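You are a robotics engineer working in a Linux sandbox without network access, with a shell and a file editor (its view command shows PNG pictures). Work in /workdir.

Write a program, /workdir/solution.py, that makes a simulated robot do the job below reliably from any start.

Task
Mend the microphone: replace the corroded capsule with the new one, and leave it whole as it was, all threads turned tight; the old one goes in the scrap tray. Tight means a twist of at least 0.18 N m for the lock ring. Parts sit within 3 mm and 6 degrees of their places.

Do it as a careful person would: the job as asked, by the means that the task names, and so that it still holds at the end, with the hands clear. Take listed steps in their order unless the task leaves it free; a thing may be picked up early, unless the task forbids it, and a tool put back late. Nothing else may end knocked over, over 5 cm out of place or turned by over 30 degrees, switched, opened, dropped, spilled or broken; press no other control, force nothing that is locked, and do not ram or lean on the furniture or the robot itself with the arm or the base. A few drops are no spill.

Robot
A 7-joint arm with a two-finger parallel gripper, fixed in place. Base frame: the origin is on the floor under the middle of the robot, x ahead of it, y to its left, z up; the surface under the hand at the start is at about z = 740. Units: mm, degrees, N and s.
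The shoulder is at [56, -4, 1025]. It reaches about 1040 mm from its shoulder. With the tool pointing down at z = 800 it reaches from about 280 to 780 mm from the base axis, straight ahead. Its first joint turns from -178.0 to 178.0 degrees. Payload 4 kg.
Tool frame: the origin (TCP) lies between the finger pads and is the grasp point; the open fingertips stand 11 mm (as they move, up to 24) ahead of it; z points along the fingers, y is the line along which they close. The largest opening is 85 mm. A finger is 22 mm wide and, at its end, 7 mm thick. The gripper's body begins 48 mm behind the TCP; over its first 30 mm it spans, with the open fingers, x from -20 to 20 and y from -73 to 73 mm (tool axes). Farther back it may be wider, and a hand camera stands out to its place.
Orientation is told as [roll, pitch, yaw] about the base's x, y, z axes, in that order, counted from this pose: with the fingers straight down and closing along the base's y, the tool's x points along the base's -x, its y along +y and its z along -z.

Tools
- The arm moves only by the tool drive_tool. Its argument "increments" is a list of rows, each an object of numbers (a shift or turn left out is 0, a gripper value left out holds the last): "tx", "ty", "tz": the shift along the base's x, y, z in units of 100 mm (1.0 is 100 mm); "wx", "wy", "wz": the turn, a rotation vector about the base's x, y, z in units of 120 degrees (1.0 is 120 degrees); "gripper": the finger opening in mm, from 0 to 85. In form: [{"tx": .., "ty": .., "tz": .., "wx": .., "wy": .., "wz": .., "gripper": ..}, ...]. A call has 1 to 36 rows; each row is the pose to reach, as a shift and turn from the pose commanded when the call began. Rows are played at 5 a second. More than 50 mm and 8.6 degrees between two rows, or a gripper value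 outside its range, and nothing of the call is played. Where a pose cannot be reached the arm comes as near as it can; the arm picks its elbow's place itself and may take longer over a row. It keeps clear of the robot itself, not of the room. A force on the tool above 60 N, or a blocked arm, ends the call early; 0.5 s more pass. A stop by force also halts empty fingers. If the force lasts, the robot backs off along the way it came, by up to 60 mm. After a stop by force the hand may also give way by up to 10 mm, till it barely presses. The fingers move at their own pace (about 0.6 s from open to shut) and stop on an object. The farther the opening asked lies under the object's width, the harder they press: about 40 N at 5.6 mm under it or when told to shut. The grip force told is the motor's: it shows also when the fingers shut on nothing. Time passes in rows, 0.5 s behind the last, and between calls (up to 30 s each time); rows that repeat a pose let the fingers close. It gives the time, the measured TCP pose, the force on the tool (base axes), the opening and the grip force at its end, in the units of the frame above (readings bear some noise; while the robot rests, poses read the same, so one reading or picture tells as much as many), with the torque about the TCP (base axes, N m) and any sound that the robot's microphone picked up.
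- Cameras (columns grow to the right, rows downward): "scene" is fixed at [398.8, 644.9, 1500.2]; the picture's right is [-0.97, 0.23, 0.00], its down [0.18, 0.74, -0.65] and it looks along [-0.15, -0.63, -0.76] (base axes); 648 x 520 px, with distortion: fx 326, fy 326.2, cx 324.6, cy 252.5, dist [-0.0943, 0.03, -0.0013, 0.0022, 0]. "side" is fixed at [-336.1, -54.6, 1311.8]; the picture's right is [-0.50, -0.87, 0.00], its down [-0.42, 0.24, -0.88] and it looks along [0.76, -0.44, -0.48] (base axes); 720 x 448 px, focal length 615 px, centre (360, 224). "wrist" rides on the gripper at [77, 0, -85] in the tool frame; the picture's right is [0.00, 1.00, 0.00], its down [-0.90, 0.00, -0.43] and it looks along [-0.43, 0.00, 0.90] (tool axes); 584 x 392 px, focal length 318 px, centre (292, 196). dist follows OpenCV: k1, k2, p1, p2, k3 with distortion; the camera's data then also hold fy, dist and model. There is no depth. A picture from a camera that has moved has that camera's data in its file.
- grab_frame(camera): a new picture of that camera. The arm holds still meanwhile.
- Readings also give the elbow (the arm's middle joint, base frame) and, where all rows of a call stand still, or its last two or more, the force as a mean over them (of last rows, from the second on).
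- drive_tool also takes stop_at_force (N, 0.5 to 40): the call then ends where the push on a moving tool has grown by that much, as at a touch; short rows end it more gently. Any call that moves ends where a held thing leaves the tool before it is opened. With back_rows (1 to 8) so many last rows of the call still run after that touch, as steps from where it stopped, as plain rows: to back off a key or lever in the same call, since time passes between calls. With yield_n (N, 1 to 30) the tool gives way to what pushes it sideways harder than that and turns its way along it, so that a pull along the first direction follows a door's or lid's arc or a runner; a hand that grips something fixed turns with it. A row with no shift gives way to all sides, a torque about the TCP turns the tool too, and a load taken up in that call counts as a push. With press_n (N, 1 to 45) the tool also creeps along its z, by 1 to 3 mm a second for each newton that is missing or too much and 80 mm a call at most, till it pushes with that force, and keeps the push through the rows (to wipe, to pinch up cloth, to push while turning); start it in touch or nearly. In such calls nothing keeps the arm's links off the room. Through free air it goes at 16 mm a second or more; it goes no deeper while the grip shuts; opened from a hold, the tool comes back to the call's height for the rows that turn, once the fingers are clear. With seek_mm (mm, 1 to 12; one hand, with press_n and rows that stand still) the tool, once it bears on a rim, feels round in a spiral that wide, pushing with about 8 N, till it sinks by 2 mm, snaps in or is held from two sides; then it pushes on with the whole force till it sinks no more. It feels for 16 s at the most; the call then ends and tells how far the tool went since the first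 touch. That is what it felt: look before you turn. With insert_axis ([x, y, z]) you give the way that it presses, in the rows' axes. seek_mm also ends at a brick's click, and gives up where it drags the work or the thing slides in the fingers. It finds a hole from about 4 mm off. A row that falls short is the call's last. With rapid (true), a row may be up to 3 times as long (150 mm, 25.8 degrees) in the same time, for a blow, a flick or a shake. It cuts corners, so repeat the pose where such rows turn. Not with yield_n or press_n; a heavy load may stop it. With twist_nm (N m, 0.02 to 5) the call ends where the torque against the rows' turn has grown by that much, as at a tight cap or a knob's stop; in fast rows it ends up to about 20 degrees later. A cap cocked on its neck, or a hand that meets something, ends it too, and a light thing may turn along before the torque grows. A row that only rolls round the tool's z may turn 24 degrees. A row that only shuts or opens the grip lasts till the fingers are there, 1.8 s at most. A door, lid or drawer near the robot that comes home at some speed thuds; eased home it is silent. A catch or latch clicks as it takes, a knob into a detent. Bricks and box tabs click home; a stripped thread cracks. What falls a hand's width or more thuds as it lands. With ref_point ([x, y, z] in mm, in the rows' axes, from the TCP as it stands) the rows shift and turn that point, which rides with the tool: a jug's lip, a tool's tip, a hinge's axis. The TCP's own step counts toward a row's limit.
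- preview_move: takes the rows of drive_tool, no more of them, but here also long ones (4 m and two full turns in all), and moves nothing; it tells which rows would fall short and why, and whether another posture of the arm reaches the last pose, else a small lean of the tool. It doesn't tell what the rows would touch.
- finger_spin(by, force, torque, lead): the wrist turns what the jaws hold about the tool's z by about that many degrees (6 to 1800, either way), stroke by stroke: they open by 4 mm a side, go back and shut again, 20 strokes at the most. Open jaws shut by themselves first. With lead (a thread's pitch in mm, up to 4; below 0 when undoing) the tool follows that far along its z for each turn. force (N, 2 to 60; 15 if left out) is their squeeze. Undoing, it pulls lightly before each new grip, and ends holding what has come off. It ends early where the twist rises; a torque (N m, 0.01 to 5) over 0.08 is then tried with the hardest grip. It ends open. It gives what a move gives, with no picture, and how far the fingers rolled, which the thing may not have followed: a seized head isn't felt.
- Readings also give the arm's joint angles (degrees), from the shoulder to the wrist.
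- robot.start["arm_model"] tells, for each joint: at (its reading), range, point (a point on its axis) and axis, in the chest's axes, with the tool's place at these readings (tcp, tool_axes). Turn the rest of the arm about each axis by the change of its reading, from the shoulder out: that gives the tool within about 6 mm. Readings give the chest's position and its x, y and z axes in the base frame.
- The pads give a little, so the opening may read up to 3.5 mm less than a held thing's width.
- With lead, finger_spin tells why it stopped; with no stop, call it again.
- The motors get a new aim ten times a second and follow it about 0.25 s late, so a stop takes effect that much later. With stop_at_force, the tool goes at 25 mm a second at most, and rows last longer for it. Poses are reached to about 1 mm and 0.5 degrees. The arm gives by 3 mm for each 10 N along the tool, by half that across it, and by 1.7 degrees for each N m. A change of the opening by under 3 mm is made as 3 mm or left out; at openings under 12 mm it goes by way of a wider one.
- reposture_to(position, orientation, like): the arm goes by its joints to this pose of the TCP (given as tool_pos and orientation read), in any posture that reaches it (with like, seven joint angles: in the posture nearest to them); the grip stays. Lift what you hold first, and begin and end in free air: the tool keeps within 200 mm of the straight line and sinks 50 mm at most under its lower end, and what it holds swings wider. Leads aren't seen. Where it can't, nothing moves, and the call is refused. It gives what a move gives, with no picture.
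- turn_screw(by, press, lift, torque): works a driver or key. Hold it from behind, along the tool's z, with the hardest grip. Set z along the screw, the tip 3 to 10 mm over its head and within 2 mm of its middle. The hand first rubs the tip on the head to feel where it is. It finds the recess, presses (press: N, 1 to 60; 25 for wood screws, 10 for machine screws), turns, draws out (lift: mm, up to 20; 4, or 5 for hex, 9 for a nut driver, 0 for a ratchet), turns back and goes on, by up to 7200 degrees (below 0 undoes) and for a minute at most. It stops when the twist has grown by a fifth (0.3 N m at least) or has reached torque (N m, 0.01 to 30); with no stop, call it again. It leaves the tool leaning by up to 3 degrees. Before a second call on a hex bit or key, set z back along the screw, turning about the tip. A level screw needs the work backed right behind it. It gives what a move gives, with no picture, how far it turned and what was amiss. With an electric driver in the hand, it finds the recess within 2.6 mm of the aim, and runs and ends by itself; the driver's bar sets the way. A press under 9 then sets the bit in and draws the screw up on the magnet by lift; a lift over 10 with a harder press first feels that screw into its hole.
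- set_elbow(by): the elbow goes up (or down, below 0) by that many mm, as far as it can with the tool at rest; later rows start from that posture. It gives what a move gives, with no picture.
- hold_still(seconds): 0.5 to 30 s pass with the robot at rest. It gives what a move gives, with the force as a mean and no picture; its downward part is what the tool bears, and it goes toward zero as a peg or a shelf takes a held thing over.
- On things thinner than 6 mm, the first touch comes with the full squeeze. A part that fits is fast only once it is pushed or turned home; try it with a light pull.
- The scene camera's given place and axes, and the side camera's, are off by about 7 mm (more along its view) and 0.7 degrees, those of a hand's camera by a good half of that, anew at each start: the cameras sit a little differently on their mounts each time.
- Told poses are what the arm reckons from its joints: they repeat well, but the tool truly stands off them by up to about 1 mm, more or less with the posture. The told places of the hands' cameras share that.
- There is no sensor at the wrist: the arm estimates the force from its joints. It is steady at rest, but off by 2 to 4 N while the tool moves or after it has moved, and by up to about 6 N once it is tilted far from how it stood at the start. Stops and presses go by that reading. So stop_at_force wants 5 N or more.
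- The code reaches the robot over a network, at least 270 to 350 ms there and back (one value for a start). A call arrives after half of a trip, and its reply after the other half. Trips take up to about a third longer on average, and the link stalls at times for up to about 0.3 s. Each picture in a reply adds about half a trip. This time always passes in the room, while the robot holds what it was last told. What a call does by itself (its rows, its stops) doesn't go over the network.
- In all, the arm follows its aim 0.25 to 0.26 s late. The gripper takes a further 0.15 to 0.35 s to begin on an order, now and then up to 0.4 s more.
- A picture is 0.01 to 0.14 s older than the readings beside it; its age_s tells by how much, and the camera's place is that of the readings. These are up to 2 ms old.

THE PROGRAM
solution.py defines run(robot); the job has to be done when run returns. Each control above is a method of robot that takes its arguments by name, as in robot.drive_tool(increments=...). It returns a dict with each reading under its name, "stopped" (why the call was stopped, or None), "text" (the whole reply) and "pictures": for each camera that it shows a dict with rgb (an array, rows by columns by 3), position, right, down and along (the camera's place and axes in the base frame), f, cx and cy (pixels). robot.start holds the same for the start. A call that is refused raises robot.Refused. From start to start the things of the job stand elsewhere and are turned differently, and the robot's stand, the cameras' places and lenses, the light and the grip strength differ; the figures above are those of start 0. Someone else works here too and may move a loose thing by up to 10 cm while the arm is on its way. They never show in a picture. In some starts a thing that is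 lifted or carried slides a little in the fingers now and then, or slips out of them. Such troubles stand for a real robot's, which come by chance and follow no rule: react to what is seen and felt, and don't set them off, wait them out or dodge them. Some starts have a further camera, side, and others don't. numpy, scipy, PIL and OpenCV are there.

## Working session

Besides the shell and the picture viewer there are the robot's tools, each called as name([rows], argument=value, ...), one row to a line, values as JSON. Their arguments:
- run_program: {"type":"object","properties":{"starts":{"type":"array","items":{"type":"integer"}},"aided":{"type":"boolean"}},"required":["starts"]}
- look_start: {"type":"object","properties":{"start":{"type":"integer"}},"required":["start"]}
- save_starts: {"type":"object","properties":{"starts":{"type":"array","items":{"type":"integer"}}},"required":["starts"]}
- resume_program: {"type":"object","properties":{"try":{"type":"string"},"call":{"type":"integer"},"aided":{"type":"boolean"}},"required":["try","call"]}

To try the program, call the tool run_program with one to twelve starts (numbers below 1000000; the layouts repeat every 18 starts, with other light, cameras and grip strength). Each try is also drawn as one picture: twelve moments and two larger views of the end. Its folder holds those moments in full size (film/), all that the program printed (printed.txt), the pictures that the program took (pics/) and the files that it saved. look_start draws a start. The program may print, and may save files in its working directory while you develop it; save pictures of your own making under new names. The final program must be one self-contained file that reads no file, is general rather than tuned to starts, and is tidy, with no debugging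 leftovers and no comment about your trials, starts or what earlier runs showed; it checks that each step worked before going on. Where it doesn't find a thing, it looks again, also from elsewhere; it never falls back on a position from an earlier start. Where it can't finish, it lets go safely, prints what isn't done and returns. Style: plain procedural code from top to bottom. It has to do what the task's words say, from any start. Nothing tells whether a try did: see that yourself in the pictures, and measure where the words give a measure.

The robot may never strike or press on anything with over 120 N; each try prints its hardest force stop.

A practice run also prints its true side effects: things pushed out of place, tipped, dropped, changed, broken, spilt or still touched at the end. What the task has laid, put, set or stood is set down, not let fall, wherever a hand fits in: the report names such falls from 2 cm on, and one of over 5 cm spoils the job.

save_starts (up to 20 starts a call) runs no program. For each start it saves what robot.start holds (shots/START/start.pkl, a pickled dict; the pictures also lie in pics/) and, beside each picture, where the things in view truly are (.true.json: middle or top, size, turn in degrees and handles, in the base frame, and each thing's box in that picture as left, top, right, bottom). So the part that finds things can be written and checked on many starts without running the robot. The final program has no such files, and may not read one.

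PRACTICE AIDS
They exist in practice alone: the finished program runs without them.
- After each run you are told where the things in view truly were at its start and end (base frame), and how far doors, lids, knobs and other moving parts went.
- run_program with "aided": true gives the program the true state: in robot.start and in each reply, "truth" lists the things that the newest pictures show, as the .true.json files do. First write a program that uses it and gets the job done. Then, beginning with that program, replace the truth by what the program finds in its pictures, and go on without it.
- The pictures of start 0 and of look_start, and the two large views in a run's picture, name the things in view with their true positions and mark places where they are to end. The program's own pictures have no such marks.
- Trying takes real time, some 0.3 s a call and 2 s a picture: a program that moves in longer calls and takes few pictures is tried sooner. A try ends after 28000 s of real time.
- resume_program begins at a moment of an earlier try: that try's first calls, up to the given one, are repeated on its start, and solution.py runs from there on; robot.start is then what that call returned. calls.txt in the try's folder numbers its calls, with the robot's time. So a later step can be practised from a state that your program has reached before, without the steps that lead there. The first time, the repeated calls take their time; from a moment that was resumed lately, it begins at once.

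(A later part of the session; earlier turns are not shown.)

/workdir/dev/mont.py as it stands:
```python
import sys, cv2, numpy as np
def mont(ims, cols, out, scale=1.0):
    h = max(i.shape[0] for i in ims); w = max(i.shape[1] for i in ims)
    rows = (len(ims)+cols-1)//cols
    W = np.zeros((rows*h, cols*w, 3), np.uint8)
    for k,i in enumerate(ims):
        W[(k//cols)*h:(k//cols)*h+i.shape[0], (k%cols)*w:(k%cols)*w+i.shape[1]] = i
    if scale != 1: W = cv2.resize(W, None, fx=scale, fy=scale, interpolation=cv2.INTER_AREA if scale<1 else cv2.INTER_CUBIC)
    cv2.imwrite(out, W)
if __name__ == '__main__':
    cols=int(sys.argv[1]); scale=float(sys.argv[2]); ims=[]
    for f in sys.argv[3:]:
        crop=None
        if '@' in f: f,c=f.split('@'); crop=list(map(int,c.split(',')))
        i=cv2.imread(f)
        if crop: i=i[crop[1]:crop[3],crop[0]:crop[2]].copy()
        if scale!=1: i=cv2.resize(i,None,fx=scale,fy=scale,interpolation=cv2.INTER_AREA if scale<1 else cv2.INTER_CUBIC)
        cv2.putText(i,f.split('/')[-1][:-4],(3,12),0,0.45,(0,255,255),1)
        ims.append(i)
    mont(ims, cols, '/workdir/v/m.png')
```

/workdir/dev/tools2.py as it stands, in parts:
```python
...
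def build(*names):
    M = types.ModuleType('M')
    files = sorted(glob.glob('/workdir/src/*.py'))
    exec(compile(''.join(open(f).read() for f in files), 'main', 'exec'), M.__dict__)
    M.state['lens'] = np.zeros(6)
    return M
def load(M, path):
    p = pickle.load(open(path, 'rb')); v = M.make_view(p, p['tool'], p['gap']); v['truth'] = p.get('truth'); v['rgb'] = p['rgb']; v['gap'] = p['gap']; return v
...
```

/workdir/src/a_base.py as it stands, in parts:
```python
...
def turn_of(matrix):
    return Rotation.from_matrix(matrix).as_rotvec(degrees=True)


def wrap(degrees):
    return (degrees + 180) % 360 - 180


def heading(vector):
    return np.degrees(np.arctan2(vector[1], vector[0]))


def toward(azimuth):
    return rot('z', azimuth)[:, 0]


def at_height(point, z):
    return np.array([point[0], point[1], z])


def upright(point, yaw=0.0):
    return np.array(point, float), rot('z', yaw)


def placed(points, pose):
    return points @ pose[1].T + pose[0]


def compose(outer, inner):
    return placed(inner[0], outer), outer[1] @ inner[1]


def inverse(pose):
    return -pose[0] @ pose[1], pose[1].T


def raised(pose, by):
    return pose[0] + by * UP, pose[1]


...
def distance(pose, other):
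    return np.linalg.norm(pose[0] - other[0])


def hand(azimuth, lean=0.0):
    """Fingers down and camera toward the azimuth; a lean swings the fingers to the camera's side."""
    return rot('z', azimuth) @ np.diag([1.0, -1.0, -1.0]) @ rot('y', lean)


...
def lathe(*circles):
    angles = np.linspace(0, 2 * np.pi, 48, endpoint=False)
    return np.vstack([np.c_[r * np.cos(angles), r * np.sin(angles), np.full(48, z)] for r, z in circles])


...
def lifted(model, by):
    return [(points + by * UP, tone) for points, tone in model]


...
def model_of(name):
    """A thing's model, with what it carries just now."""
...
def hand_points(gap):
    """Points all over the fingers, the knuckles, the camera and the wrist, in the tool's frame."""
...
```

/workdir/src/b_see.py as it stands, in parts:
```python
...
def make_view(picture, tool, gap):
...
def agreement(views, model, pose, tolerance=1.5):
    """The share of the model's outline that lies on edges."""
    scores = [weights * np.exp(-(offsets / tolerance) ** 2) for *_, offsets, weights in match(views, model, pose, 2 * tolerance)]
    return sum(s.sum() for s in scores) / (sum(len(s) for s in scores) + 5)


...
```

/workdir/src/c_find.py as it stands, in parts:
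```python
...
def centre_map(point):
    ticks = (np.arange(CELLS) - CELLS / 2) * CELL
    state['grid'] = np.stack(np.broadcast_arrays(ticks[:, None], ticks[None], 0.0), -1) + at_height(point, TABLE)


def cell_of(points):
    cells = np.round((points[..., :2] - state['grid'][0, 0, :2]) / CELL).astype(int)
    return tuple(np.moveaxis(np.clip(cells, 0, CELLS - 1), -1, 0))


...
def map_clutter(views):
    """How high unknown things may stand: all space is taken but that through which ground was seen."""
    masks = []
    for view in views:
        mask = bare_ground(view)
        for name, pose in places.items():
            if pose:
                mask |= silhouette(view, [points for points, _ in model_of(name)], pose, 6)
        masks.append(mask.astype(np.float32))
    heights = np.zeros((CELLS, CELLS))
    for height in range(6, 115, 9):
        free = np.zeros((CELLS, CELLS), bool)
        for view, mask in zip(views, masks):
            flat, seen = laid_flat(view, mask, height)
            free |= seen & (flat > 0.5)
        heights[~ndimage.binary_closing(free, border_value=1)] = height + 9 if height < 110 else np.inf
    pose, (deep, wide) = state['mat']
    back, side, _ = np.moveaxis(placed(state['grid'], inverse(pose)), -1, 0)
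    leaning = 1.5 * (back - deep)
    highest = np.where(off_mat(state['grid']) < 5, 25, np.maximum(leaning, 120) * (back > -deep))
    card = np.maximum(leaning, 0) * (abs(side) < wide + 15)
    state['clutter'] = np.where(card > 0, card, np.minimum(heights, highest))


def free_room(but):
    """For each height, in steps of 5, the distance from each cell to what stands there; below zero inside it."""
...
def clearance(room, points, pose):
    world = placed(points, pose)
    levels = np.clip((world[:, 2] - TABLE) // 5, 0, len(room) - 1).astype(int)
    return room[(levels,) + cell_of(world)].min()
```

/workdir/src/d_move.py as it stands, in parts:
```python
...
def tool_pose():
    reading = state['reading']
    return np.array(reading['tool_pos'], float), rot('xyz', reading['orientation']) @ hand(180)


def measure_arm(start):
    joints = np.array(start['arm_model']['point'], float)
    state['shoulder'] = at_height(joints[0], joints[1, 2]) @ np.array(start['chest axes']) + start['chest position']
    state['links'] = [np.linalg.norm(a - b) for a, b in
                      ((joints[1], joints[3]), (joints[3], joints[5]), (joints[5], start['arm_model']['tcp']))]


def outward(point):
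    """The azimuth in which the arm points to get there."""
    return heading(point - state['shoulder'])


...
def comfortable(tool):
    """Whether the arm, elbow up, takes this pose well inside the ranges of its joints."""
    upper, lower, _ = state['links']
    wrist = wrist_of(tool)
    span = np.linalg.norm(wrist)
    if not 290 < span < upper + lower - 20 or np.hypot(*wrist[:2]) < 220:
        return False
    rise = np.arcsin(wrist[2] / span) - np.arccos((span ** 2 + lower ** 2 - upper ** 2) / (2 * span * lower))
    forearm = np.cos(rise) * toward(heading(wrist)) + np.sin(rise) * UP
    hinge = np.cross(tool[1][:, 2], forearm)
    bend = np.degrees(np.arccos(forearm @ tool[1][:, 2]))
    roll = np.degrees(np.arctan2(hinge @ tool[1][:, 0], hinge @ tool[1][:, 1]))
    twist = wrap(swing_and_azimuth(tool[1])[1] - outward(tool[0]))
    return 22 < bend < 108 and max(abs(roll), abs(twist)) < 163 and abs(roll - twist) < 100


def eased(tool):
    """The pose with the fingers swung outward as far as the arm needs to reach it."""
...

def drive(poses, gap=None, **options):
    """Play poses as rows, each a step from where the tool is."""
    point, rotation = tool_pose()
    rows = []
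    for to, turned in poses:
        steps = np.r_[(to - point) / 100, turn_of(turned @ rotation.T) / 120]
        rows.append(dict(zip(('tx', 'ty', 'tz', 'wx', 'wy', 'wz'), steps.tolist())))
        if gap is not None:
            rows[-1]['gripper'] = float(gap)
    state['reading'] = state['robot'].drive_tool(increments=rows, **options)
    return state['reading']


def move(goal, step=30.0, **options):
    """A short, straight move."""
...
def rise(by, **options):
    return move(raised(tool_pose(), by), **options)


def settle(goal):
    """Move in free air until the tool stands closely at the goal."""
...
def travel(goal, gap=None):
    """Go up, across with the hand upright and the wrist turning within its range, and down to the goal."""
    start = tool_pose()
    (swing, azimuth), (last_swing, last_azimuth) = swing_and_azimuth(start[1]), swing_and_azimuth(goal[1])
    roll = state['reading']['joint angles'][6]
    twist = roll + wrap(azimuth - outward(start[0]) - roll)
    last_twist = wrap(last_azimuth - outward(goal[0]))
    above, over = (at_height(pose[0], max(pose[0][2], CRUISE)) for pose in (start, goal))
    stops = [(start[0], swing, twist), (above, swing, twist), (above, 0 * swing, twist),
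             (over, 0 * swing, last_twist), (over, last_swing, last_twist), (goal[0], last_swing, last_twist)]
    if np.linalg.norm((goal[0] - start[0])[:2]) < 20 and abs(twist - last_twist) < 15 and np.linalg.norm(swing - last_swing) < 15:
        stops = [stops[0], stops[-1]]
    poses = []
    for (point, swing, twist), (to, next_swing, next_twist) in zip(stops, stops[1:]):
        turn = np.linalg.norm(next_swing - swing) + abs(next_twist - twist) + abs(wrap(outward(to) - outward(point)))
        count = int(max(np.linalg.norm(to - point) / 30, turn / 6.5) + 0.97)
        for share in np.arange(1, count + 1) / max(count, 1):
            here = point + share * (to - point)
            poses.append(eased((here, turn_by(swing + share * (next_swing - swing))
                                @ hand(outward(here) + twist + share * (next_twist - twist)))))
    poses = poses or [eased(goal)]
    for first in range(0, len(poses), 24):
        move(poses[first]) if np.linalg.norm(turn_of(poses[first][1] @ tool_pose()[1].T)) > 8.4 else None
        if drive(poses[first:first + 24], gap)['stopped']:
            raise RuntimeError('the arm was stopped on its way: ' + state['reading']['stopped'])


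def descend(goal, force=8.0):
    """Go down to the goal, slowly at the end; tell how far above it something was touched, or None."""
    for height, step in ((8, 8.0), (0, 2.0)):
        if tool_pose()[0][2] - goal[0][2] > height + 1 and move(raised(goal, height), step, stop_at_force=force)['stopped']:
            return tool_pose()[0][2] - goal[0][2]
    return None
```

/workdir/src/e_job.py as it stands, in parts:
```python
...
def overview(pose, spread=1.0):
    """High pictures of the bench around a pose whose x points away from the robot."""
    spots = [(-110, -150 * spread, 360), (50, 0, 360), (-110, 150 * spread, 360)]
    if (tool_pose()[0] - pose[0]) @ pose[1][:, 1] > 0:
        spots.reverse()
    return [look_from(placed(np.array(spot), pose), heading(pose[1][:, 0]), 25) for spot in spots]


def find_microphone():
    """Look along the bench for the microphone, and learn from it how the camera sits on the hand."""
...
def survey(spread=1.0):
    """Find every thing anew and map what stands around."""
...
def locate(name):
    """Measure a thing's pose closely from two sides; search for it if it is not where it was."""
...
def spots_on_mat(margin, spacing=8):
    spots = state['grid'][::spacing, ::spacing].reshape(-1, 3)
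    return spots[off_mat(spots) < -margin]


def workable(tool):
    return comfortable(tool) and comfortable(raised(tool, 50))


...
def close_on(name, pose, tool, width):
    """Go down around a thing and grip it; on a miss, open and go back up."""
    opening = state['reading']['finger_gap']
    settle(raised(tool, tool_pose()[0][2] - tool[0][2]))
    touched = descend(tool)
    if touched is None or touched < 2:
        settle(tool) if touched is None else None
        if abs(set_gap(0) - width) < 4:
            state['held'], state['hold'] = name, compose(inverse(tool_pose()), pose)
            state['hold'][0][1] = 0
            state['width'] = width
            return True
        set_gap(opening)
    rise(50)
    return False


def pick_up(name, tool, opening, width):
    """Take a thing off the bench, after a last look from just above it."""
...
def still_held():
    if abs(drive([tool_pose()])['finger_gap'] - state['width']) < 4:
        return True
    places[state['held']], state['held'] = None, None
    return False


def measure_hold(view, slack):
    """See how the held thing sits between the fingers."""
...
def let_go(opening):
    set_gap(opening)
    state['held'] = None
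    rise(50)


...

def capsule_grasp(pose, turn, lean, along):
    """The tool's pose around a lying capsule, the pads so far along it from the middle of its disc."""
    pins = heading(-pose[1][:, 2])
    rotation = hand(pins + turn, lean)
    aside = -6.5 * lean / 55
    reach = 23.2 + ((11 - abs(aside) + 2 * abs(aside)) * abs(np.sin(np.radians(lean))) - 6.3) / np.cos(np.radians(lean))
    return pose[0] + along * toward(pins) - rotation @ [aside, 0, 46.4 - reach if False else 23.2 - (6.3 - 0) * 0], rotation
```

```bash
cd /workdir/src && python - <<'E'
s=open('d_move.py').read()
s=s.replace('''def drive(poses, gap=None, **options):
    """Play poses as rows, each a step from where the tool is."""
    point, rotation = tool_pose()
''','''def drive(poses, gap=None, origin=None, **options):
    """Play poses as rows, each a step from where the tool is."""
    point, rotation = origin or tool_pose()
''')
s=s.replace('''    poses = poses or [eased(goal)]
    for first in range(0, len(poses), 24):
        move(poses[first]) if np.linalg.norm(turn_of(poses[first][1] @ tool_pose()[1].T)) > 8.4 else None
        if drive(poses[first:first + 24], gap)['stopped']:
''','''    poses = [start] + (poses or [start])
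    for done in range(0, len(poses) - 1, 24):
        if drive(poses[done + 1:done + 25], gap, poses[done])['stopped']:
''')
open('d_move.py','w').write(s)
s=open('e_job.py').read()
s=s.replace('''        settle(tool) if touched is None else None
''','')
s=s[:s.index('def capsule_grasp')]
s+='''def capsule_grasp(pose, turn, lean, along):
    """The tool's pose around a lying capsule, fingertips just off the bench, so far along it from its disc."""
    pins = heading(-pose[1][:, 2])
    rotation = hand(pins + turn, lean)
    aside = -6.5 * lean / 55
    depth = (6.5 - (11 - abs(aside)) * np.sin(np.radians(abs(lean)))) / np.cos(np.radians(lean))
    return pose[0] + along * toward(pins) - rotation @ [aside, 0, 23.2 - depth], rotation


def steep_grasp(room, pose):
    """The roomiest way to take a lying capsule from above: the tool's pose, the opening and the width."""
    choices = []
    for along, opening, width, turns in ((0, 46, 33, (-15, 0, 15)), (0, 40, 33, (0,)), (26, 36, 24, (0,))):
        points = hand_points(opening)
        for turn in [side + turn for side in (0, 180) for turn in turns]:
            for lean in range(-30, 31, 10):
                tool = capsule_grasp(pose, turn, lean, along)
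                if workable(tool):
                    tips = points[:, 2] > 0
                    margin = min(clearance(room, points[tips], tool) + 6, clearance(room, points[~tips], tool), 16)
                    choices.append((margin + opening / 6 - abs(lean) / 10 - abs(wrap(2 * turn)) / 15, tool, opening, width))
    if not choices:
        raise RuntimeError('a capsule lies out of reach')
    return max(choices, key=lambda choice: choice[0])[1:]


def shift_capsule(room):
    """Lay the new capsule where there is room to come at it aslant."""
    pose = places['new capsule']
    tool, opening, width = steep_grasp(room, pose)
    grasp, points, best = compose(inverse(pose), tool), hand_points(46), (-np.inf, None)
    for spot in spots_on_mat(35, 10):
        for yaw in range(0, 360, 20):
            there = at_height(spot, pose[0][2]), rot('z', yaw) @ pose[1]
            tools = compose(there, grasp), capsule_grasp(there, 0, 55, 0)
            detour = distance(there, places['holder']) / 40
            if 30 - detour > best[0] and all(workable(each) for each in tools):
                margin = min([30, clearance(room, lathe((40, -8)), upright(there[0]))] + [clearance(room, points, each) for each in tools])
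                best = max(best, (margin - detour, there), key=lambda choice: choice[0])
    if best[1] is None:
        raise RuntimeError('there is no room to turn the new capsule up')
    if pick_up('new capsule', tool, opening, width):
        set_down(compose(best[1], inverse(state['hold'])), 46)


def face_grasps(pose, name='new capsule'):
    """The two ways to take a standing capsule by its faces."""
    return [(pose[0] + GRIP[name][0] * UP, hand(heading(pose[1][:, 0]) + side)) for side in (0, 180)]


def holder_approach(room, hold):
    """The pose, standing in the holder, that leaves most room for the hand that brings the capsule."""
    points, choices = hand_points(50), []
    for yaw in range(0, 360, 10):
        pose = upright(places['holder'][0] + IN_HOLDER * UP, yaw)
        tool = compose(pose, inverse(hold))
        if workable(tool):
            later = max(clearance(room, points, each) for each in face_grasps(pose))
            choices.append((min(clearance(room, points, tool), later + 10, 40), pose))
    margin, pose = max(choices, key=lambda choice: choice[0], default=(0, None))
    if margin <= 0:
        raise RuntimeError('there is no room at the holder')
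    return pose


def standing_capsule(views):
    """The new capsule's pose if it stands in the holder, else None."""
    model = CAPSULE + lifted(HOLDER[1:2], -IN_HOLDER)[:0]
    poses = [upright(places['holder'][0] + IN_HOLDER * UP + [x, y, 0], yaw)
             for x in (-2.5, 0, 2.5) for y in (-2.5, 0, 2.5) for yaw in range(0, 180, 10)]
    pose, quality = fit(views, model, max(poses, key=lambda pose: agreement(views, model, pose, 2.5)), TURNING)
    return pose if quality > 0.5 else None


def stand_capsule():
    """Get the new capsule to stand in its holder, pins down, and tell its pose."""
    for _ in range(8):
        views = locate('holder')
        pose = standing_capsule(views)
        state['holder filled'] = bool(pose)
        if pose:
            places.pop('new capsule', None)
            return pose
        places.setdefault('new capsule', None)
        map_clutter(locate('new capsule') + state['views'])
        room = free_room(['new capsule'])
        tool = capsule_grasp(places['new capsule'], 0, 55, 0)
        if not workable(tool) or clearance(room, hand_points(46), tool) < 10:
            shift_capsule(room)
            continue
        goal = holder_approach(room, compose(inverse(tool), places['new capsule']))
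        if not pick_up('new capsule', tool, 46, 33):
            continue
        travel(raised(compose(goal, inverse(state['hold'])), 35))
        if not still_held():
            continue
        measure_hold(look(), (3, 0.5, 3, 0, 5, 0, 0, 5, 0))
        tool = compose(goal, inverse(state['hold']))
        settle(raised(tool, 14))
        touched = descend(raised(tool, -4), 6)
        if touched is not None and touched < 8:
            state['holder filled'] = True
            let_go(50)
        else:
            rise(30)
            lay_aside()
    raise RuntimeError('the new capsule could not be stood up')


def lay_aside():
    raise RuntimeError('lay aside')


# ---------------------------------------------------------------- the parts of the microphone

def parking(name):
    """The tool's pose that sets a part down on a free spot of the mat."""
    room, points = free_room([]), hand_points(GRIP[name][1] + 22)
    best = (-np.inf, None)
    for spot in spots_on_mat(45):
        around = clearance(room, lathe((30, 2)), upright(spot))
        detour = distance(upright(spot), places['microphone']) / 15
        for twist in (0, -45, 45, -90, 90):
            tool = spot + GRIP[name][0] * UP, hand(outward(spot) + twist)
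            if min(around, 35) - detour > best[0] and workable(tool):
                best = max(best, (min(around, clearance(room, points, tool) + 10, 35) - detour, tool), key=lambda choice: choice[0])
    if best[1] is None:
        raise RuntimeError(f'there is no room for the {name}')
    return best[1]


def grip_fitted(name):
    """Grip a part that is on the microphone."""
    for _ in range(3):
        locate('microphone')
        pose = raised(places['microphone'], SEAT[name])
        if 'capsule' in name:
            tool = min(face_grasps(pose), key=lambda tool: abs(wrap(heading(tool[1][:, 0]) - outward(pose[0]))))
        else:
            tool = pose[0] + GRIP[name][0] * UP, hand(outward(pose[0]))
        tool = tool[0], tool[1]
        travel_over(tool, min(GRIP[name][1] + 24, 82))
        if close_on(name, pose, tool, GRIP[name][1]):
            return
    raise RuntimeError(f'the {name} could not be gripped')


def travel_over(tool, gap):
    top = max(points[:, 2].max() for points, _ in model_of('microphone'))
    travel((at_height(tool[0], TABLE + top + 32), tool[1]), gap)


def lift_off(name):
    """Draw the held part straight up until it is clear of the microphone."""
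    if move((at_height(tool_pose()[0], CRUISE), tool_pose()[1]), 10, stop_at_force=12)['stopped']:
        raise RuntimeError(f'the {name} does not come off')
    fitted.remove(name)


def unscrew():
    """Loosen the ring while pressing the microphone onto the mat, then spin it off."""
    rise(-5)
    point, rotation = tool_pose()
    move((point, rot('z', 60) @ rotation))
    rise(5)
    for _ in range(4):
        state['reading'] = state['robot'].finger_spin(by=-1800, force=30, lead=-1)
        if state['reading']['finger_force'] > 10:
            state['hold'] = compose(inverse(tool_pose()), upright(tool_pose()[0] - GRIP['ring'][0] * UP))
            return
    raise RuntimeError('the ring does not come off its thread')


def take_off(name):
    survey()
    tool = parking(name)
    grip_fitted(name)
    if name == 'ring':
        unscrew()
    lift_off(name)
    set_down(tool, GRIP[name][1] + 22)


def scrap_old_capsule():
    locate('tray')
    grip_fitted('old capsule')
    rise(25, step=2)
    lift_off('old capsule')
    spot = places['tray'][0] + (4 + 33.5 + GRIP['old capsule'][0]) * UP
    azimuth = min((heading(places['tray'][1][:, 1]) + side for side in (0, 180)), key=lambda a: abs(wrap(a - outward(spot))))
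    tool = eased(raised((spot, hand(azimuth)), 30))
    travel(tool)
    if still_held():
        descend(raised(tool, -45), 6)
        let_go(40)


def put_on(name, entry):
    """Bring the held part down onto the microphone; tell how far above its seat it came to rest."""
    seat = raised(places['microphone'], SEAT[name])
    tools = [compose((seat[0], rot('z', side) @ seat[1]), inverse(state['hold'])) for side in (0, 180)]
    tool = min(tools, key=lambda tool: abs(wrap(heading(tool[1][:, 0]) - outward(seat[0]))))
    seat = compose(tool, state['hold'])
    travel(raised(tool, entry + 25))
    if not still_held():
        return None
    view = look()
    measure_hold(view, (3, 0.5, 3, 0, 5, 0, 0, 0, 0))
    settle(raised(tool, entry + 4))
    touched = descend(raised(tool, -4))
    return touched - 4 if touched is not None else -4


def fit_new_capsule():
    locate('microphone')
    pose = stand_capsule()
    room = free_room(['holder'])
    tool = max((each for each in face_grasps(pose) if workable(each)), key=lambda tool: min(clearance(room, hand_points(30), tool), 25))
    travel(raised(tool, 40), 32)
    if not close_on('new capsule', pose, tool, 12):
        raise RuntimeError('miss')
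    state['holder filled'] = False
    put_on('new capsule', 10)
    drive([tool_pose()] * 8, press_n=25)
    rise(7)
    fitted.append('new capsule')
    let_go(40)


def put_back(name, entry):
    locate('microphone')
    locate(name)
    room, points, pose = free_room([name]), hand_points(GRIP[name][1] + 22), places[name]
    tools = [(pose[0] + GRIP[name][0] * UP, hand(outward(pose[0]) + twist)) for twist in (0, -45, 45, -90, 90, -135, 135)]
    tool = max((each for each in tools if workable(each)), key=lambda tool: min(clearance(room, points, tool), 15))
    if not pick_up(name, tool, GRIP[name][1] + 22, GRIP[name][1]):
        raise RuntimeError('miss')
    put_on(name, entry)
    if name == 'ring':
        for _ in range(4):
            state['reading'] = state['robot'].finger_spin(by=1800, force=20, lead=1, torque=0.25)
            if state['reading']['stopped']:
                break
    fitted.append(name)
    let_go(GRIP[name][1] + 22)


def run(robot):
    state.update({'robot': robot, 'reading': robot.start, 'lens': np.zeros(6), 'held': None, 'holder filled': False})
    places.clear()
    places.update(dict.fromkeys(('microphone', 'holder', 'tray', 'new capsule')))
    fitted[:] = ['old capsule', 'basket', 'ring', 'foam']
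    measure_arm(robot.start)
    find_microphone()
    survey()
    stand_capsule()
    for name in ('foam', 'ring', 'basket'):
        take_off(name)
    scrap_old_capsule()
    fit_new_capsule()
    put_back('basket', 47)
    put_back('ring', 68)
    put_back('foam', 46)
    locate('microphone')
    travel((at_height(tool_pose()[0], 1050), tool_pose()[1]))
'''
open('e_job.py','w').write(s)
E
cd /workdir && cat > dev/hooks.py <<'E'


# ======== development hooks
import pickle as _pk, time as _tm, traceback as _tb
_log = open('log.txt', 'w')
_T = {}
_NAMES = {'microphone': 'studio microphone', 'holder': 'capsule holder', 'tray': 'scrap tray', 'new capsule': 'capsule', 'old capsule': 'corroded capsule',
          'foam': 'foam windshield', 'ring': 'lock ring', 'basket': 'mesh basket'}
np.set_printoptions(precision=1, suppress=True)
def _fmt(x):
    if isinstance(x, tuple) and len(x) == 2 and getattr(x[1], 'shape', None) == (3, 3):
        return '<%s yaw %.1f tilt %.1f>' % (x[0], heading(x[1][:, 0]), np.degrees(np.arccos(np.clip(abs(x[1][2, 2]), 0, 1))))
    if isinstance(x, (tuple, list)): return '(' + ', '.join(_fmt(y) for y in x[:4]) + ')' if len(x) < 8 else '..'
    if isinstance(x, dict): return 'v%s' % x.get('n', '')
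    if isinstance(x, np.ndarray): return str(x) if x.size < 10 else '..'
    if isinstance(x, float): return '%.2f' % x
    return str(x)
def _say(*a):
    print('  ' * _T.get('depth', 0) + ' '.join(x if isinstance(x, str) else _fmt(x) for x in a), file=_log, flush=True)
def _tr(name):
    for t in _T.get('truth') or []:
        if t['name'] == _NAMES.get(name) and 'centre' in t: return 'T %s y%s t%s' % (t['centre'], t['yaw'], t['tilt'])
    return ''
class _Robot:
    def __init__(self, r): self._r = r; self.start = r.start; self.Refused = r.Refused; self.calls = 0; self.pics = 0
    def __getattr__(self, k):
        f = getattr(self._r, k)
        def call(**kw):
            r = f(**kw); self.calls += 1
            if 'truth' in r: _T['truth'] = r['truth']
            if k == 'grab_frame':
                self.pics += 1; _T['pic'] = r['pictures']['wrist']
            else:
                heard = [l for l in r['text'].split('\n') if l.startswith(('heard', 'fingers rolled')) or 'short' in l or 'since' in l]
                opts = {a: b for a, b in kw.items() if a != 'increments'}
                if heard or r['stopped'] or 'press_n' in opts or k != 'drive_tool' or abs(r['ft_force'][2]) > 8 or _T.get('verbose'):
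                    _say('#%d' % self.calls, k, str(opts), 't', r['time_s'], str(r['tool_pos']), 'F', str(r['ft_force']), 'Mz', r['moment'][2], 'gap', r['finger_gap'], str(heard), (r['stopped'] or '')[:100])
            return r
        return call
def _wrap(name, after=None):
    f = globals()[name]
    def g(*a, **k):
        _say('>', name, *a, '#%d t%.0f' % (state['robot'].calls, state['reading']['time_s'])); _T['depth'] = _T.get('depth', 0) + 1
        try: r = f(*a, **k)
        finally: _T['depth'] -= 1
        if r is not None or after: _say('<', name, r, *(after(*a) if after else ()))
        return r
    globals()[name] = g
_look = look
def look():
    v = _look(); v['n'] = state['robot'].pics
    p = dict(_T['pic']); p['rgb'] = cv2.imencode('.png', p['rgb'])[1]
    p.update(tool=v['tool'], gap=state['reading']['finger_gap'], truth=_T.get('truth'), call=state['robot'].calls,
             state={k: x for k, x in state.items() if k in ('lens', 'held', 'hold', 'width', 'holder filled', 'mat', 'shoulder', 'links')}, places=dict(places), fitted=list(fitted))
    _pk.dump(p, open('v%03d.pkl' % v['n'], 'wb'))
    return v
_fit = fit
def fit(views, model, pose, *a, **k):
    r = _fit(views, model, pose, *a, **k)
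    if not _T.get('quiet'): _say('fit', views, 'moved', r[0][0] - pose[0], 'turn', turn_of(r[0][1] @ pose[1].T), 'q %.2f' % r[1])
    else: _T['qs'].append(round(float(r[1]), 2))
    return r
_search = search
def search(views, name, *a):
    _T['quiet'] = True; _T['qs'] = []
    r = _search(views, name, *a); _T['quiet'] = False
    _say('search', name, r, str(sorted(_T['qs'])[::-1][:5]), _tr(name)); return r
_held = lambda *a: ('hold', state.get('hold'), 'world', compose(tool_pose(), state['hold']) if state.get('hold') else None, _tr(state['held']))
for _n, _a in dict(find_microphone=lambda: (state['lens'], state['mat']), survey=None, locate=lambda n: (places[n], _tr(n)), close_on=_held, pick_up=None, measure_hold=_held,
                   set_down=None, steep_grasp=None, shift_capsule=None, holder_approach=None, standing_capsule=lambda v: (_tr('new capsule'),), stand_capsule=None, parking=None, unscrew=None,
                   take_off=None, scrap_old_capsule=None, put_on=lambda n, *a: (_tr(n),), fit_new_capsule=None, put_back=None).items():
    if _n in globals(): _wrap(_n, _a)
_run = run
def run(robot):
    t0 = _tm.time(); r = _Robot(robot)
    try: _run(r)
    except Exception:
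        _say(_tb.format_exc()); print(_tb.format_exc()[-600:])
    print('calls', r.calls, 'pics', r.pics, 'sim', state['reading']['time_s'], 'real', round(_tm.time() - t0))
E
cat > mk.sh <<'E'
#!/bin/bash
# mk.sh [dev|final] [extra]
cd /workdir; cat src/*.py > solution.py
if [ "$1" != final ]; then cat dev/hooks.py >> solution.py; fi
if [ -n "$2" ]; then cat $2 >> solution.py; fi
python -m py_compile solution.py && rm -rf __pycache__
E
chmod +x mk.sh; ./mk.sh; python -m pyflakes solution.py 2>/dev/null | head
```

```text
(no output)
```

run_program(starts=[0], aided=true)

```text
start 0: the program ran to its end; ended at 88 s after 38 calls; force stops 0; side effects: none; picture: runs/012_start0/film.png
truly, at the start (base frame, mm): studio microphone middle [226.0, -388.0, 783.0], turned -167.0 degrees; foam windshield middle [226.0, -388.0, 862.0], turned -167.0 degrees; capsule middle [103.0, -546.0, 750.0], turned -20.0 degrees; lock ring middle [226.0, -388.0, 820.0], turned -167.0 degrees; scrap tray top [375.0, -535.0, 744.0], turned 0.0 degrees; terminal nut middle [460.0, -300.0, 748.0], turned 180.0 degrees; terminal nut middle [460.0, -360.0, 748.0], turned 180.0 degrees; fuse cap middle [460.0, -425.0, 753.0], turned 180.0 degrees; lamp lens middle [530.0, -360.0, 749.0], turned 180.0 degrees; pointer knob middle [460.0, -490.0, 748.0], turned -180.0 degrees; pointer knob middle [530.0, -425.0, 748.0], turned -180.0 degrees; scrap tray middle [375.0, -535.0, 751.0], turned 180.0 degrees; screening can middle [460.0, -560.0, 769.0], turned -180.0 degrees; pointer knob middle [530.0, -490.0, 748.0], turned -180.0 degrees; screening can middle [530.0, -560.0, 769.0], turned -180.0 degrees
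truly, at the end (base frame, mm): studio microphone middle [226.0, -388.0, 783.0], turned -167.0 degrees; foam windshield middle [226.0, -388.0, 862.0], turned -167.0 degrees; capsule middle [103.0, -546.0, 750.0], turned -20.0 degrees; lock ring middle [226.0, -388.0, 820.0], turned -167.0 degrees; scrap tray top [375.0, -535.0, 744.0], turned 0.0 degrees; capsule holder middle [48.0, -558.0, 749.0], turned -174.0 degrees; label middle [-75.0, -586.0, 815.0], turned 180.0 degrees; leaflet middle [238.0, -730.0, 873.0], turned 176.0 degrees; label feeder middle [-75.0, -626.0, 777.0], turned 180.0 degrees; drive middle [-90.0, -497.0, 748.0], turned -178.0 degrees; safety tape middle [-90.0, -407.0, 748.0], turned 176.0 degrees; scrap tray middle [375.0, -535.0, 751.0], turned 180.0 degrees; screening can middle [460.0, -560.0, 769.0], turned -180.0 degrees; pointer knob middle [460.0, -490.0, 748.0], turned -180.0 degrees; fuse cap middle [460.0, -425.0, 753.0], turned 180.0 degrees
truly, parts that move: mailer left inner wall turns from 90 (shut) to 0 (open) degrees: 0 at the start, 0 to 0 on the way, 0 at the end; mailer left wall top turns from 90 (shut) to 0 (open) degrees: 0 at the start, 0 to 0 on the way, 0 at the end; mailer left lid wing turns from 90 (shut) to 0 (open) degrees: 0 at the start, 0 to 0 on the way, 0 at the end; mailer left back ear turns from 90 (shut) to 0 (open) degrees: 0 at the start, 0 to 0 on the way, 0 at the end

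  File "solution.py", line 1066, in run
    try: _run(r)
         ~~~~^^^
  File "solution.py", line 981, in run
    stand_capsule()
    ~~~~~~~~~~~~~^^
  File "solution.py", line 1034, in g
    try: r = f(*a, **k)
             ~^^^^^^^^^
  File "solution.py", line 814, in stand_capsule
    shift_capsule(room)
    ~~~~~~~~~~~~~^^^^^^
  File "solution.py", line 1034, in g
    try: r = f(*a, **k)
             ~^^^^^^^^^
  File "solution.py", line 766, in shift_capsule
    raise RuntimeError('there is no room to turn the new capsule up')
RuntimeError: there is no room to turn the new capsule up

calls 38 pics 17 sim 87.0 real 47
```

```bash
cd /workdir; cut -c1-220 runs/012_start0/log.txt | head -50; python - <<'E'
import sys; sys.path.insert(0,'dev')
from tools2 import *
M=build(); s=pickle.load(open('shots/0/start.pkl','rb')); M.measure_arm(s); print(M.state['shoulder'],M.state['links'])
for az in (-60,0,30,120): 
    t=(np.array([226,-388,800.]),M.hand(az)); print(az,M.comfortable(t))
E
```

```text
> find_microphone #0 t0
  search microphone <[ 225.1 -385.4  740. ] yaw 0.0 tilt 0.0> [0.84, 0.84, 0.2, 0.2, 0.12] T [226.0, -388.0, 783.0] y-167.0 t0
  fit (v2, v3, v4) moved [ 0.2 -1.6  0. ] turn [0. 0. 0.] q 0.95
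  fit (v5, v6, v7, v8) moved [-0.1 -1.2  0. ] turn [0. 0. 0.] q 0.94
< find_microphone None [-0.  -1.  -3.7  0.2  0.2  0.4] (<[ 223.9 -436.7  740. ] yaw -90.0 tilt 0.0>, [183.7 201.2])
> survey #22 t48
  fit (v11, v12, v13) moved [0.1 0.3 0. ] turn [0. 0. 0.] q 0.93
  search holder <[  47.3 -557.2  740. ] yaw 6.3 tilt 0.0> [0.92, 0.92] T [48.0, -558.0, 749.0] y-174.0 t0
  search tray <[ 372.9 -534.4  740. ] yaw -0.2 tilt 0.0> [0.73, 0.73] 
  search new capsule <[  98.5 -553.2  749. ] yaw -20.5 tilt 79.6> [0.7, 0.49, 0.34, 0.32, 0.31] T [103.0, -546.0, 750.0] y-20.0 t100
> stand_capsule #28 t64
  > locate holder #28 t64
    fit (v14, v15) moved [ 0.2 -0.9  0. ] turn [ 0.   0.  -0.2] q 0.93
  < locate (v14, v15) <[  47.5 -558.1  740. ] yaw 6.1 tilt 0.0> T [48.0, -558.0, 749.0] y-174.0 t0
  > standing_capsule (v14, v15) #33 t77
    fit (v14, v15) moved [-0.5  1.   0. ] turn [ 0.   0.  -1.5] q 0.21
  < standing_capsule None T [103.0, -546.0, 750.0] y-20.0 t100
  > locate new capsule #33 t77
    fit (v16, v17) moved [ 0.4 -0.7  0. ] turn [-0.8  0.3  0.2] q 0.57
  < locate (v16, v17) <[  98.9 -554.   749. ] yaw -20.3 tilt 80.5> T [103.0, -546.0, 750.0] y-20.0 t100
  > shift_capsule .. #38 t87
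    > steep_grasp .. <[  98.9 -554.   749. ] yaw -20.3 tilt 80.5> #38 t87
    < steep_grasp (<[ 107.9 -529.6  765.7] yaw -110.3 tilt 0.0>, 36, 24)
Traceback (most recent call last):
  File "solution.py", line 1066, in run
    try: _run(r)
         ~~~~^^^
  File "solution.py", line 981, in run
    stand_capsule()
    ~~~~~~~~~~~~~^^
  File "solution.py", line 1034, in g
    try: r = f(*a, **k)
             ~^^^^^^^^^
  File "solution.py", line 814, in stand_capsule
    shift_capsule(room)
    ~~~~~~~~~~~~~^^^^^^
  File "solution.py", line 1034, in g
    try: r = f(*a, **k)
             ~^^^^^^^^^
  File "solution.py", line 766, in shift_capsule
    raise RuntimeError('there is no room to turn the new capsule up')
RuntimeError: there is no room to turn the new capsule up

[  60.1    0.  1024.8] [np.float64(420.77991872236487), np.float64(314.47227222761626), np.float64(309.50027463638867)]
-60 True
0 False
30 False
120 False
```

```bash
cd /workdir; sed -i 's/np.arctan2(hinge @ tool\[1\]\[:, 0\], hinge/np.arctan2(-hinge @ tool[1][:, 0], hinge/' src/d_move.py; ./mk.sh
```

```text
(no output)
```

run_program(starts=[0], aided=true)

```text
start 0: the program ran to its end; ended at 152 s after 66 calls; force stops 0; side effects: none; picture: runs/013_start0/film.png
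truly, at the start (base frame, mm): studio microphone middle [226.0, -388.0, 783.0], turned -167.0 degrees; foam windshield middle [226.0, -388.0, 862.0], turned -167.0 degrees; capsule middle [103.0, -546.0, 750.0], turned -20.0 degrees; lock ring middle [226.0, -388.0, 820.0], turned -167.0 degrees; scrap tray top [375.0, -535.0, 744.0], turned 0.0 degrees; terminal nut middle [460.0, -300.0, 748.0], turned 180.0 degrees; terminal nut middle [460.0, -360.0, 748.0], turned 180.0 degrees; fuse cap middle [460.0, -425.0, 753.0], turned 180.0 degrees; lamp lens middle [530.0, -360.0, 749.0], turned 180.0 degrees; pointer knob middle [460.0, -490.0, 748.0], turned -180.0 degrees; pointer knob middle [530.0, -425.0, 748.0], turned -180.0 degrees; scrap tray middle [375.0, -535.0, 751.0], turned 180.0 degrees; screening can middle [460.0, -560.0, 769.0], turned -180.0 degrees; pointer knob middle [530.0, -490.0, 748.0], turned -180.0 degrees; screening can middle [530.0, -560.0, 769.0], turned -180.0 degrees
truly, at the end (base frame, mm): studio microphone middle [226.0, -388.0, 783.0], turned -167.0 degrees; foam windshield middle [226.0, -388.0, 862.0], turned -167.0 degrees; capsule middle [142.0, -511.0, 750.0], turned 80.0 degrees; lock ring middle [226.0, -388.0, 820.0], turned -167.0 degrees; scrap tray top [375.0, -535.0, 744.0], turned 0.0 degrees; capsule holder middle [48.0, -558.0, 749.0], turned -174.0 degrees; leaflet middle [238.0, -730.0, 873.0], turned 176.0 degrees; label middle [-75.0, -586.0, 815.0], turned 180.0 degrees; scrap tray middle [375.0, -535.0, 751.0], turned 180.0 degrees; label feeder middle [-75.0, -626.0, 777.0], turned 180.0 degrees; drive middle [-90.0, -497.0, 748.0], turned -178.0 degrees; safety tape middle [-90.0, -407.0, 748.0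], turned 176.0 degrees; screening can middle [460.0, -560.0, 769.0], turned -180.0 degrees; pointer knob middle [460.0, -490.0, 748.0], turned -180.0 degrees; fuse cap middle [460.0, -425.0, 753.0], turned 180.0 degrees; terminal nut middle [460.0, -360.0, 748.0], turned 180.0 degrees
truly, parts that move: mailer left inner wall turns from 90 (shut) to 0 (open) degrees: 0 at the start, 0 to 0 on the way, 0 at the end; mailer left wall top turns from 90 (shut) to 0 (open) degrees: 0 at the start, 0 to 0 on the way, 0 at the end; mailer left lid wing turns from 90 (shut) to 0 (open) degrees: 0 at the start, 0 to 0 on the way, 0 at the end; mailer left back ear turns from 90 (shut) to 0 (open) degrees: 0 at the start, 0 to 0 on the way, 0 at the end; mailer left outer wall turns from 90 (shut) to 0 (open) degrees: -0 at the start, -0 to -0 on the way, -0 at the end
"solution.py", line 1066, in run
    try: _run(r)
         ~~~~^^^
  File "solution.py", line 981, in run
    stand_capsule()
    ~~~~~~~~~~~~~^^
  File "solution.py", line 1034, in g
    try: r = f(*a, **k)
             ~^^^^^^^^^
  File "solution.py", line 816, in stand_capsule
    goal = holder_approach(room, compose(inverse(tool), places['new capsule']))
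  File "solution.py", line 1034, in g
    try: r = f(*a, **k)
             ~^^^^^^^^^
  File "solution.py", line 787, in holder_approach
    raise RuntimeError('there is no room at the holder')
RuntimeError: there is no room at the holder

calls 66 pics 22 sim 151.2 real 82
```

```bash
cd /workdir; cut -c1-220 runs/013_start0/log.txt | sed -n 21,48p; cat >> dev/tools2.py <<'E'
def loadv(M, run, n):
    p = pickle.load(open(glob.glob(f'/workdir/runs/{run}*/v{n:03d}.pkl')[0], 'rb'))
    p['rgb'] = cv2.imdecode(p['rgb'], 1)
    M.state.update(p['state']); M.places.clear(); M.places.update(p['places']); M.fitted[:] = p['fitted']
    if 'mat' in p['state']: M.centre_map(p['state']['mat'][0][0])
    v = M.make_view(p, p['tool'], p['gap']); v.update(truth=p['truth'], rgb=p['rgb'], gap=p['gap'], call=p['call'], n=n); return v
def heat(M, h): return cv2.applyColorMap(np.uint8(np.clip(h * 1.6, 0, 255)), cv2.COLORMAP_JET)
E
cd dev; cat > t8.py <<'E'
from tools2 import *
M=build(); np.set_printoptions(precision=1,suppress=True)
vs=[loadv(M,'013',n) for n in (11,12,13,21,22)]
M.map_clutter(vs); room=M.free_room(['new capsule'])
c=M.places['new capsule']; tool=M.capsule_grasp(c,0,55,0); hold=M.compose(M.inverse(tool),c); print(hold)
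pts=M.hand_points(50); print(len(pts))
for yaw in range(0,360,30):
    pose=M.upright(M.places['holder'][0]+42*M.UP,yaw); t=M.compose(pose,M.inverse(hold))
    w=M.placed(pts,t); lv=np.clip((w[:,2]-740)//5,0,65).astype(int); r=room[(lv,)+M.cell_of(w)]
    print(yaw,M.workable(t),r.min(),pts[r.argmin()],w[r.argmin()],[M.clearance(room,pts,e) for e in M.face_grasps(pose)])
E
python t8.py
```

```text
  > shift_capsule .. #38 t87
    > steep_grasp .. <[  99.2 -554.2  749. ] yaw -19.6 tilt 79.4> #38 t87
    < steep_grasp (<[ 107.9 -529.7  765.7] yaw 70.4 tilt 0.0>, 36, 24)
    > pick_up new capsule <[ 107.9 -529.7  765.7] yaw 70.4 tilt 0.0> 36 24 #38 t87
      fit (v18) moved [0.5 0.8 0. ] turn [-0.   0.   0.3] q 0.69
      > close_on new capsule <[  99.7 -553.4  749. ] yaw -19.4 tilt 79.4> <[ 108.3 -528.8  765.7] yaw 70.6 tilt 0.0> 24 #41 t99
      < close_on True hold <[-26.2   0.   17.4] yaw 90.3 tilt 79.3> world <[  99.8 -553.4  749. ] yaw -19.4 tilt 79.4> T [103.0, -546.0, 750.0] y-20.0 t100
    < pick_up True
    > set_down <[ 123.  -507.4  766.4] yaw 170.6 tilt 0.1> 46 #48 t110
      #54 drive_tool {'stop_at_force': 6} t 127.20 [123.4, -508.2, 766.4] F [2.2, 0.4, -1.9] Mz -0.05 gap 23.60 [] stopped in row 4: the force on the tool changed by as much as was asked; the commanded pose now lies
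  > locate holder #56 t130
    fit (v19, v20) moved [ 0.2 -0.2  0. ] turn [ 0.  0. -0.] q 0.91
  < locate (v19, v20) <[  47.7 -558.4  740. ] yaw 96.0 tilt 0.0> T [48.0, -558.0, 749.0] y-174.0 t0
  > standing_capsule (v19, v20) #61 t141
    fit (v19, v20) moved [-0.9  0.7  0. ] turn [ 0.   0.  -1.7] q 0.20
  < standing_capsule None T [142.0, -511.0, 750.0] y80.0 t100
  > locate new capsule #61 t141
    fit (v21, v22) moved [0.1 0.6 0. ] turn [0.2 1.3 0.2] q 0.73
  < locate (v21, v22) <[ 149.4 -512.   749. ] yaw 80.2 tilt 78.7> T [142.0, -511.0, 750.0] y80.0 t100
  > holder_approach .. <[-6.5  0.  18.3] yaw 90.0 tilt 46.3> #66 t151
Traceback (most recent call last):
  File "solution.py", line 1066, in run
    try: _run(r)
         ~~~~^^^
  File "solution.py", line 981, in run
    stand_capsule()
    ~~~~~~~~~~~~~^^
  File "solution.py", line 1034, in g
(array([-6.5,  0. , 18.3]), array([[ 0. ,  0.7, -0.7],
       [ 1. , -0. ,  0. ],
       [ 0. , -0.7, -0.7]]))
1968
0 False -2.5 [ 20. -70. -95.] [ -22.3 -459.5  843.4] [np.float32(12.5), np.float32(12.5)]
30 False -20.984499 [-18. -61. -39.] [ -21.4 -560.8  830.6] [np.float32(10.984499), np.float32(10.984499)]
60 True -52.461243 [  3. -70. -60.] [ -41.1 -588.   830.6] [np.float32(-7.5), np.float32(-7.5)]
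90 True -61.976738 [ 20. -50. -95.] [ -51.2 -608.4  843.4] [np.float32(-35.984497), np.float32(-35.984497)]
120 False -116.476746 [  87.  -34. -175.] [-111.  -689.2  852.6] [np.float32(-36.476746), np.float32(-36.476746)]
150 False -108.44574 [  87.   48. -175.] [ -95.3 -710.   852.6] [np.float32(-19.97675), np.float32(-19.97675)]
180 False -72.5 [ 102.  -18. -115.] [  65.7 -729.4  799.5] [np.float32(12.5), np.float32(12.5)]
210 False -67.5 [  87.   48. -175.] [ 107.5 -758.   852.6] [np.float32(10.984499), np.float32(10.984499)]
240 True -15.0 [  87.   48. -136.] [ 175.4 -687.6  825. ] [np.float32(-7.5), np.float32(-7.5)]
270 True 25.0 [-11.  25.  21.] [  42.6 -583.4  783.3] [np.float32(-35.984497), np.float32(-35.984497)]
300 True 8.99225 [  87.  -48. -175.] [ 199.3 -415.4  852.6] [np.float32(-36.476746), np.float32(-36.476746)]
330 False 10.4922495 [-11. -32.  21.] [  17.4 -546.8  783.3] [np.float32(-19.97675), np.float32(-19.97675)]
```

```bash
cd /workdir; python - <<'E'
s=open('src/c_find.py').read()
s=s.replace("for height in range(6, 115, 9):","for height in range(6, 80, 8):").replace("height + 9 if height < 110 else np.inf","height + 8 if height < 78 else np.inf").replace("np.maximum(leaning, 120)","np.maximum(leaning, 86)")
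open('src/c_find.py','w').write(s)
s=open('src/e_job.py').read()
s=s.replace("(-110, -150 * spread, 360), (50, 0, 360), (-110, 150 * spread, 360)","(-90, -210 * spread, 360), (40, 0, 360), (-110, 150 * spread, 360)")
s=s.replace("""            choices.append((min(clearance(room, points, tool), later + 10, 40), pose))
    margin, pose = max(choices, key=lambda choice: choice[0], default=(0, None))
    if margin <= 0:""","""            choices.append((min(clearance(room, points, tool), 25) + min(later - 8, 0), pose))
    margin, pose = max(choices, key=lambda choice: choice[0], default=(-np.inf, None))
    if margin < -15:""")
open('src/e_job.py','w').write(s)
E
./mk.sh
```

```text
(no output)
```

run_program(starts=[0], aided=true)

```text
start 0: the program ran to its end; ended at 852 s after 315 calls; force stops 0; side effects: none; picture: runs/014_start0/film.png
truly, at the start (base frame, mm): studio microphone middle [226.0, -388.0, 783.0], turned -167.0 degrees; foam windshield middle [226.0, -388.0, 862.0], turned -167.0 degrees; capsule middle [103.0, -546.0, 750.0], turned -20.0 degrees; lock ring middle [226.0, -388.0, 820.0], turned -167.0 degrees; scrap tray top [375.0, -535.0, 744.0], turned 0.0 degrees; terminal nut middle [460.0, -300.0, 748.0], turned 180.0 degrees; terminal nut middle [460.0, -360.0, 748.0], turned 180.0 degrees; fuse cap middle [460.0, -425.0, 753.0], turned 180.0 degrees; lamp lens middle [530.0, -360.0, 749.0], turned 180.0 degrees; pointer knob middle [460.0, -490.0, 748.0], turned -180.0 degrees; pointer knob middle [530.0, -425.0, 748.0], turned -180.0 degrees; scrap tray middle [375.0, -535.0, 751.0], turned 180.0 degrees; screening can middle [460.0, -560.0, 769.0], turned -180.0 degrees; pointer knob middle [530.0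, -490.0, 748.0], turned -180.0 degrees; screening can middle [530.0, -560.0, 769.0], turned -180.0 degrees
truly, at the end (base frame, mm): studio microphone middle [225.0, -388.0, 783.0], turned -166.0 degrees; mesh basket middle [225.0, -389.0, 850.0], turned -154.0 degrees; foam windshield middle [124.0, -476.0, 768.0], turned 177.0 degrees; capsule middle [225.0, -388.0, 841.0], turned 14.0 degrees; lock ring middle [225.0, -388.0, 820.0], turned 51.0 degrees; corroded capsule middle [348.0, -528.0, 754.0], turned -87.0 degrees; scrap tray top [374.0, -536.0, 744.0], turned 0.0 degrees; capsule holder middle [48.0, -558.0, 749.0], turned -174.0 degrees; label middle [-75.0, -586.0, 815.0], turned 180.0 degrees; drive middle [-90.0, -497.0, 748.0], turned -178.0 degrees; safety tape middle [-90.0, -407.0, 748.0], turned 176.0 degrees; label feeder middle [-75.0, -626.0, 777.0], turned 180.0 degrees; scrap tray middle [374.0, -536.0, 751.0], turned -180.0 degrees; leaflet middle [238.0, -730.0, 873.0], turned 176.0 degrees; pointer knob middle [460.0, -490.0, 748.0], turned -180.0 degrees; fuse cap middle [460.0, -425.0, 753.0], turned 180.0 degrees
truly, parts that move: mailer left inner wall turns from 90 (shut) to 0 (open) degrees: 0 at the start, 0 to 0 on the way, 0 at the end; mailer left wall top turns from 90 (shut) to 0 (open) degrees: 0 at the start, 0 to 0 on the way, 0 at the end; mailer left lid wing turns from 90 (shut) to 0 (open) degrees: 0 at the start, 0 to 0 on the way, 0 at the end; mailer left back ear turns from 90 (shut) to 0 (open) degrees: 0 at the start, 0 to 0 on the way, 0 at the end; mailer left outer wall turns from 90 (shut) to 0 (open) degrees: -0 at the start, -0 to -0 on the way, -0 at the end
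Traceback (most recent call last):
  File "solution.py", line 1066, in run
    try: _run(r)
         ~~~~^^^
  File "solution.py", line 988, in run
    put_back('foam', 46)
    ~~~~~~~~^^^^^^^^^^^^
  File "solution.py", line 1034, in g
    try: r = f(*a, **k)
             ~^^^^^^^^^
  File "solution.py", line 962, in put_back
    raise RuntimeError('miss')
RuntimeError: miss

calls 315 pics 67 sim 851.5 real 718
```

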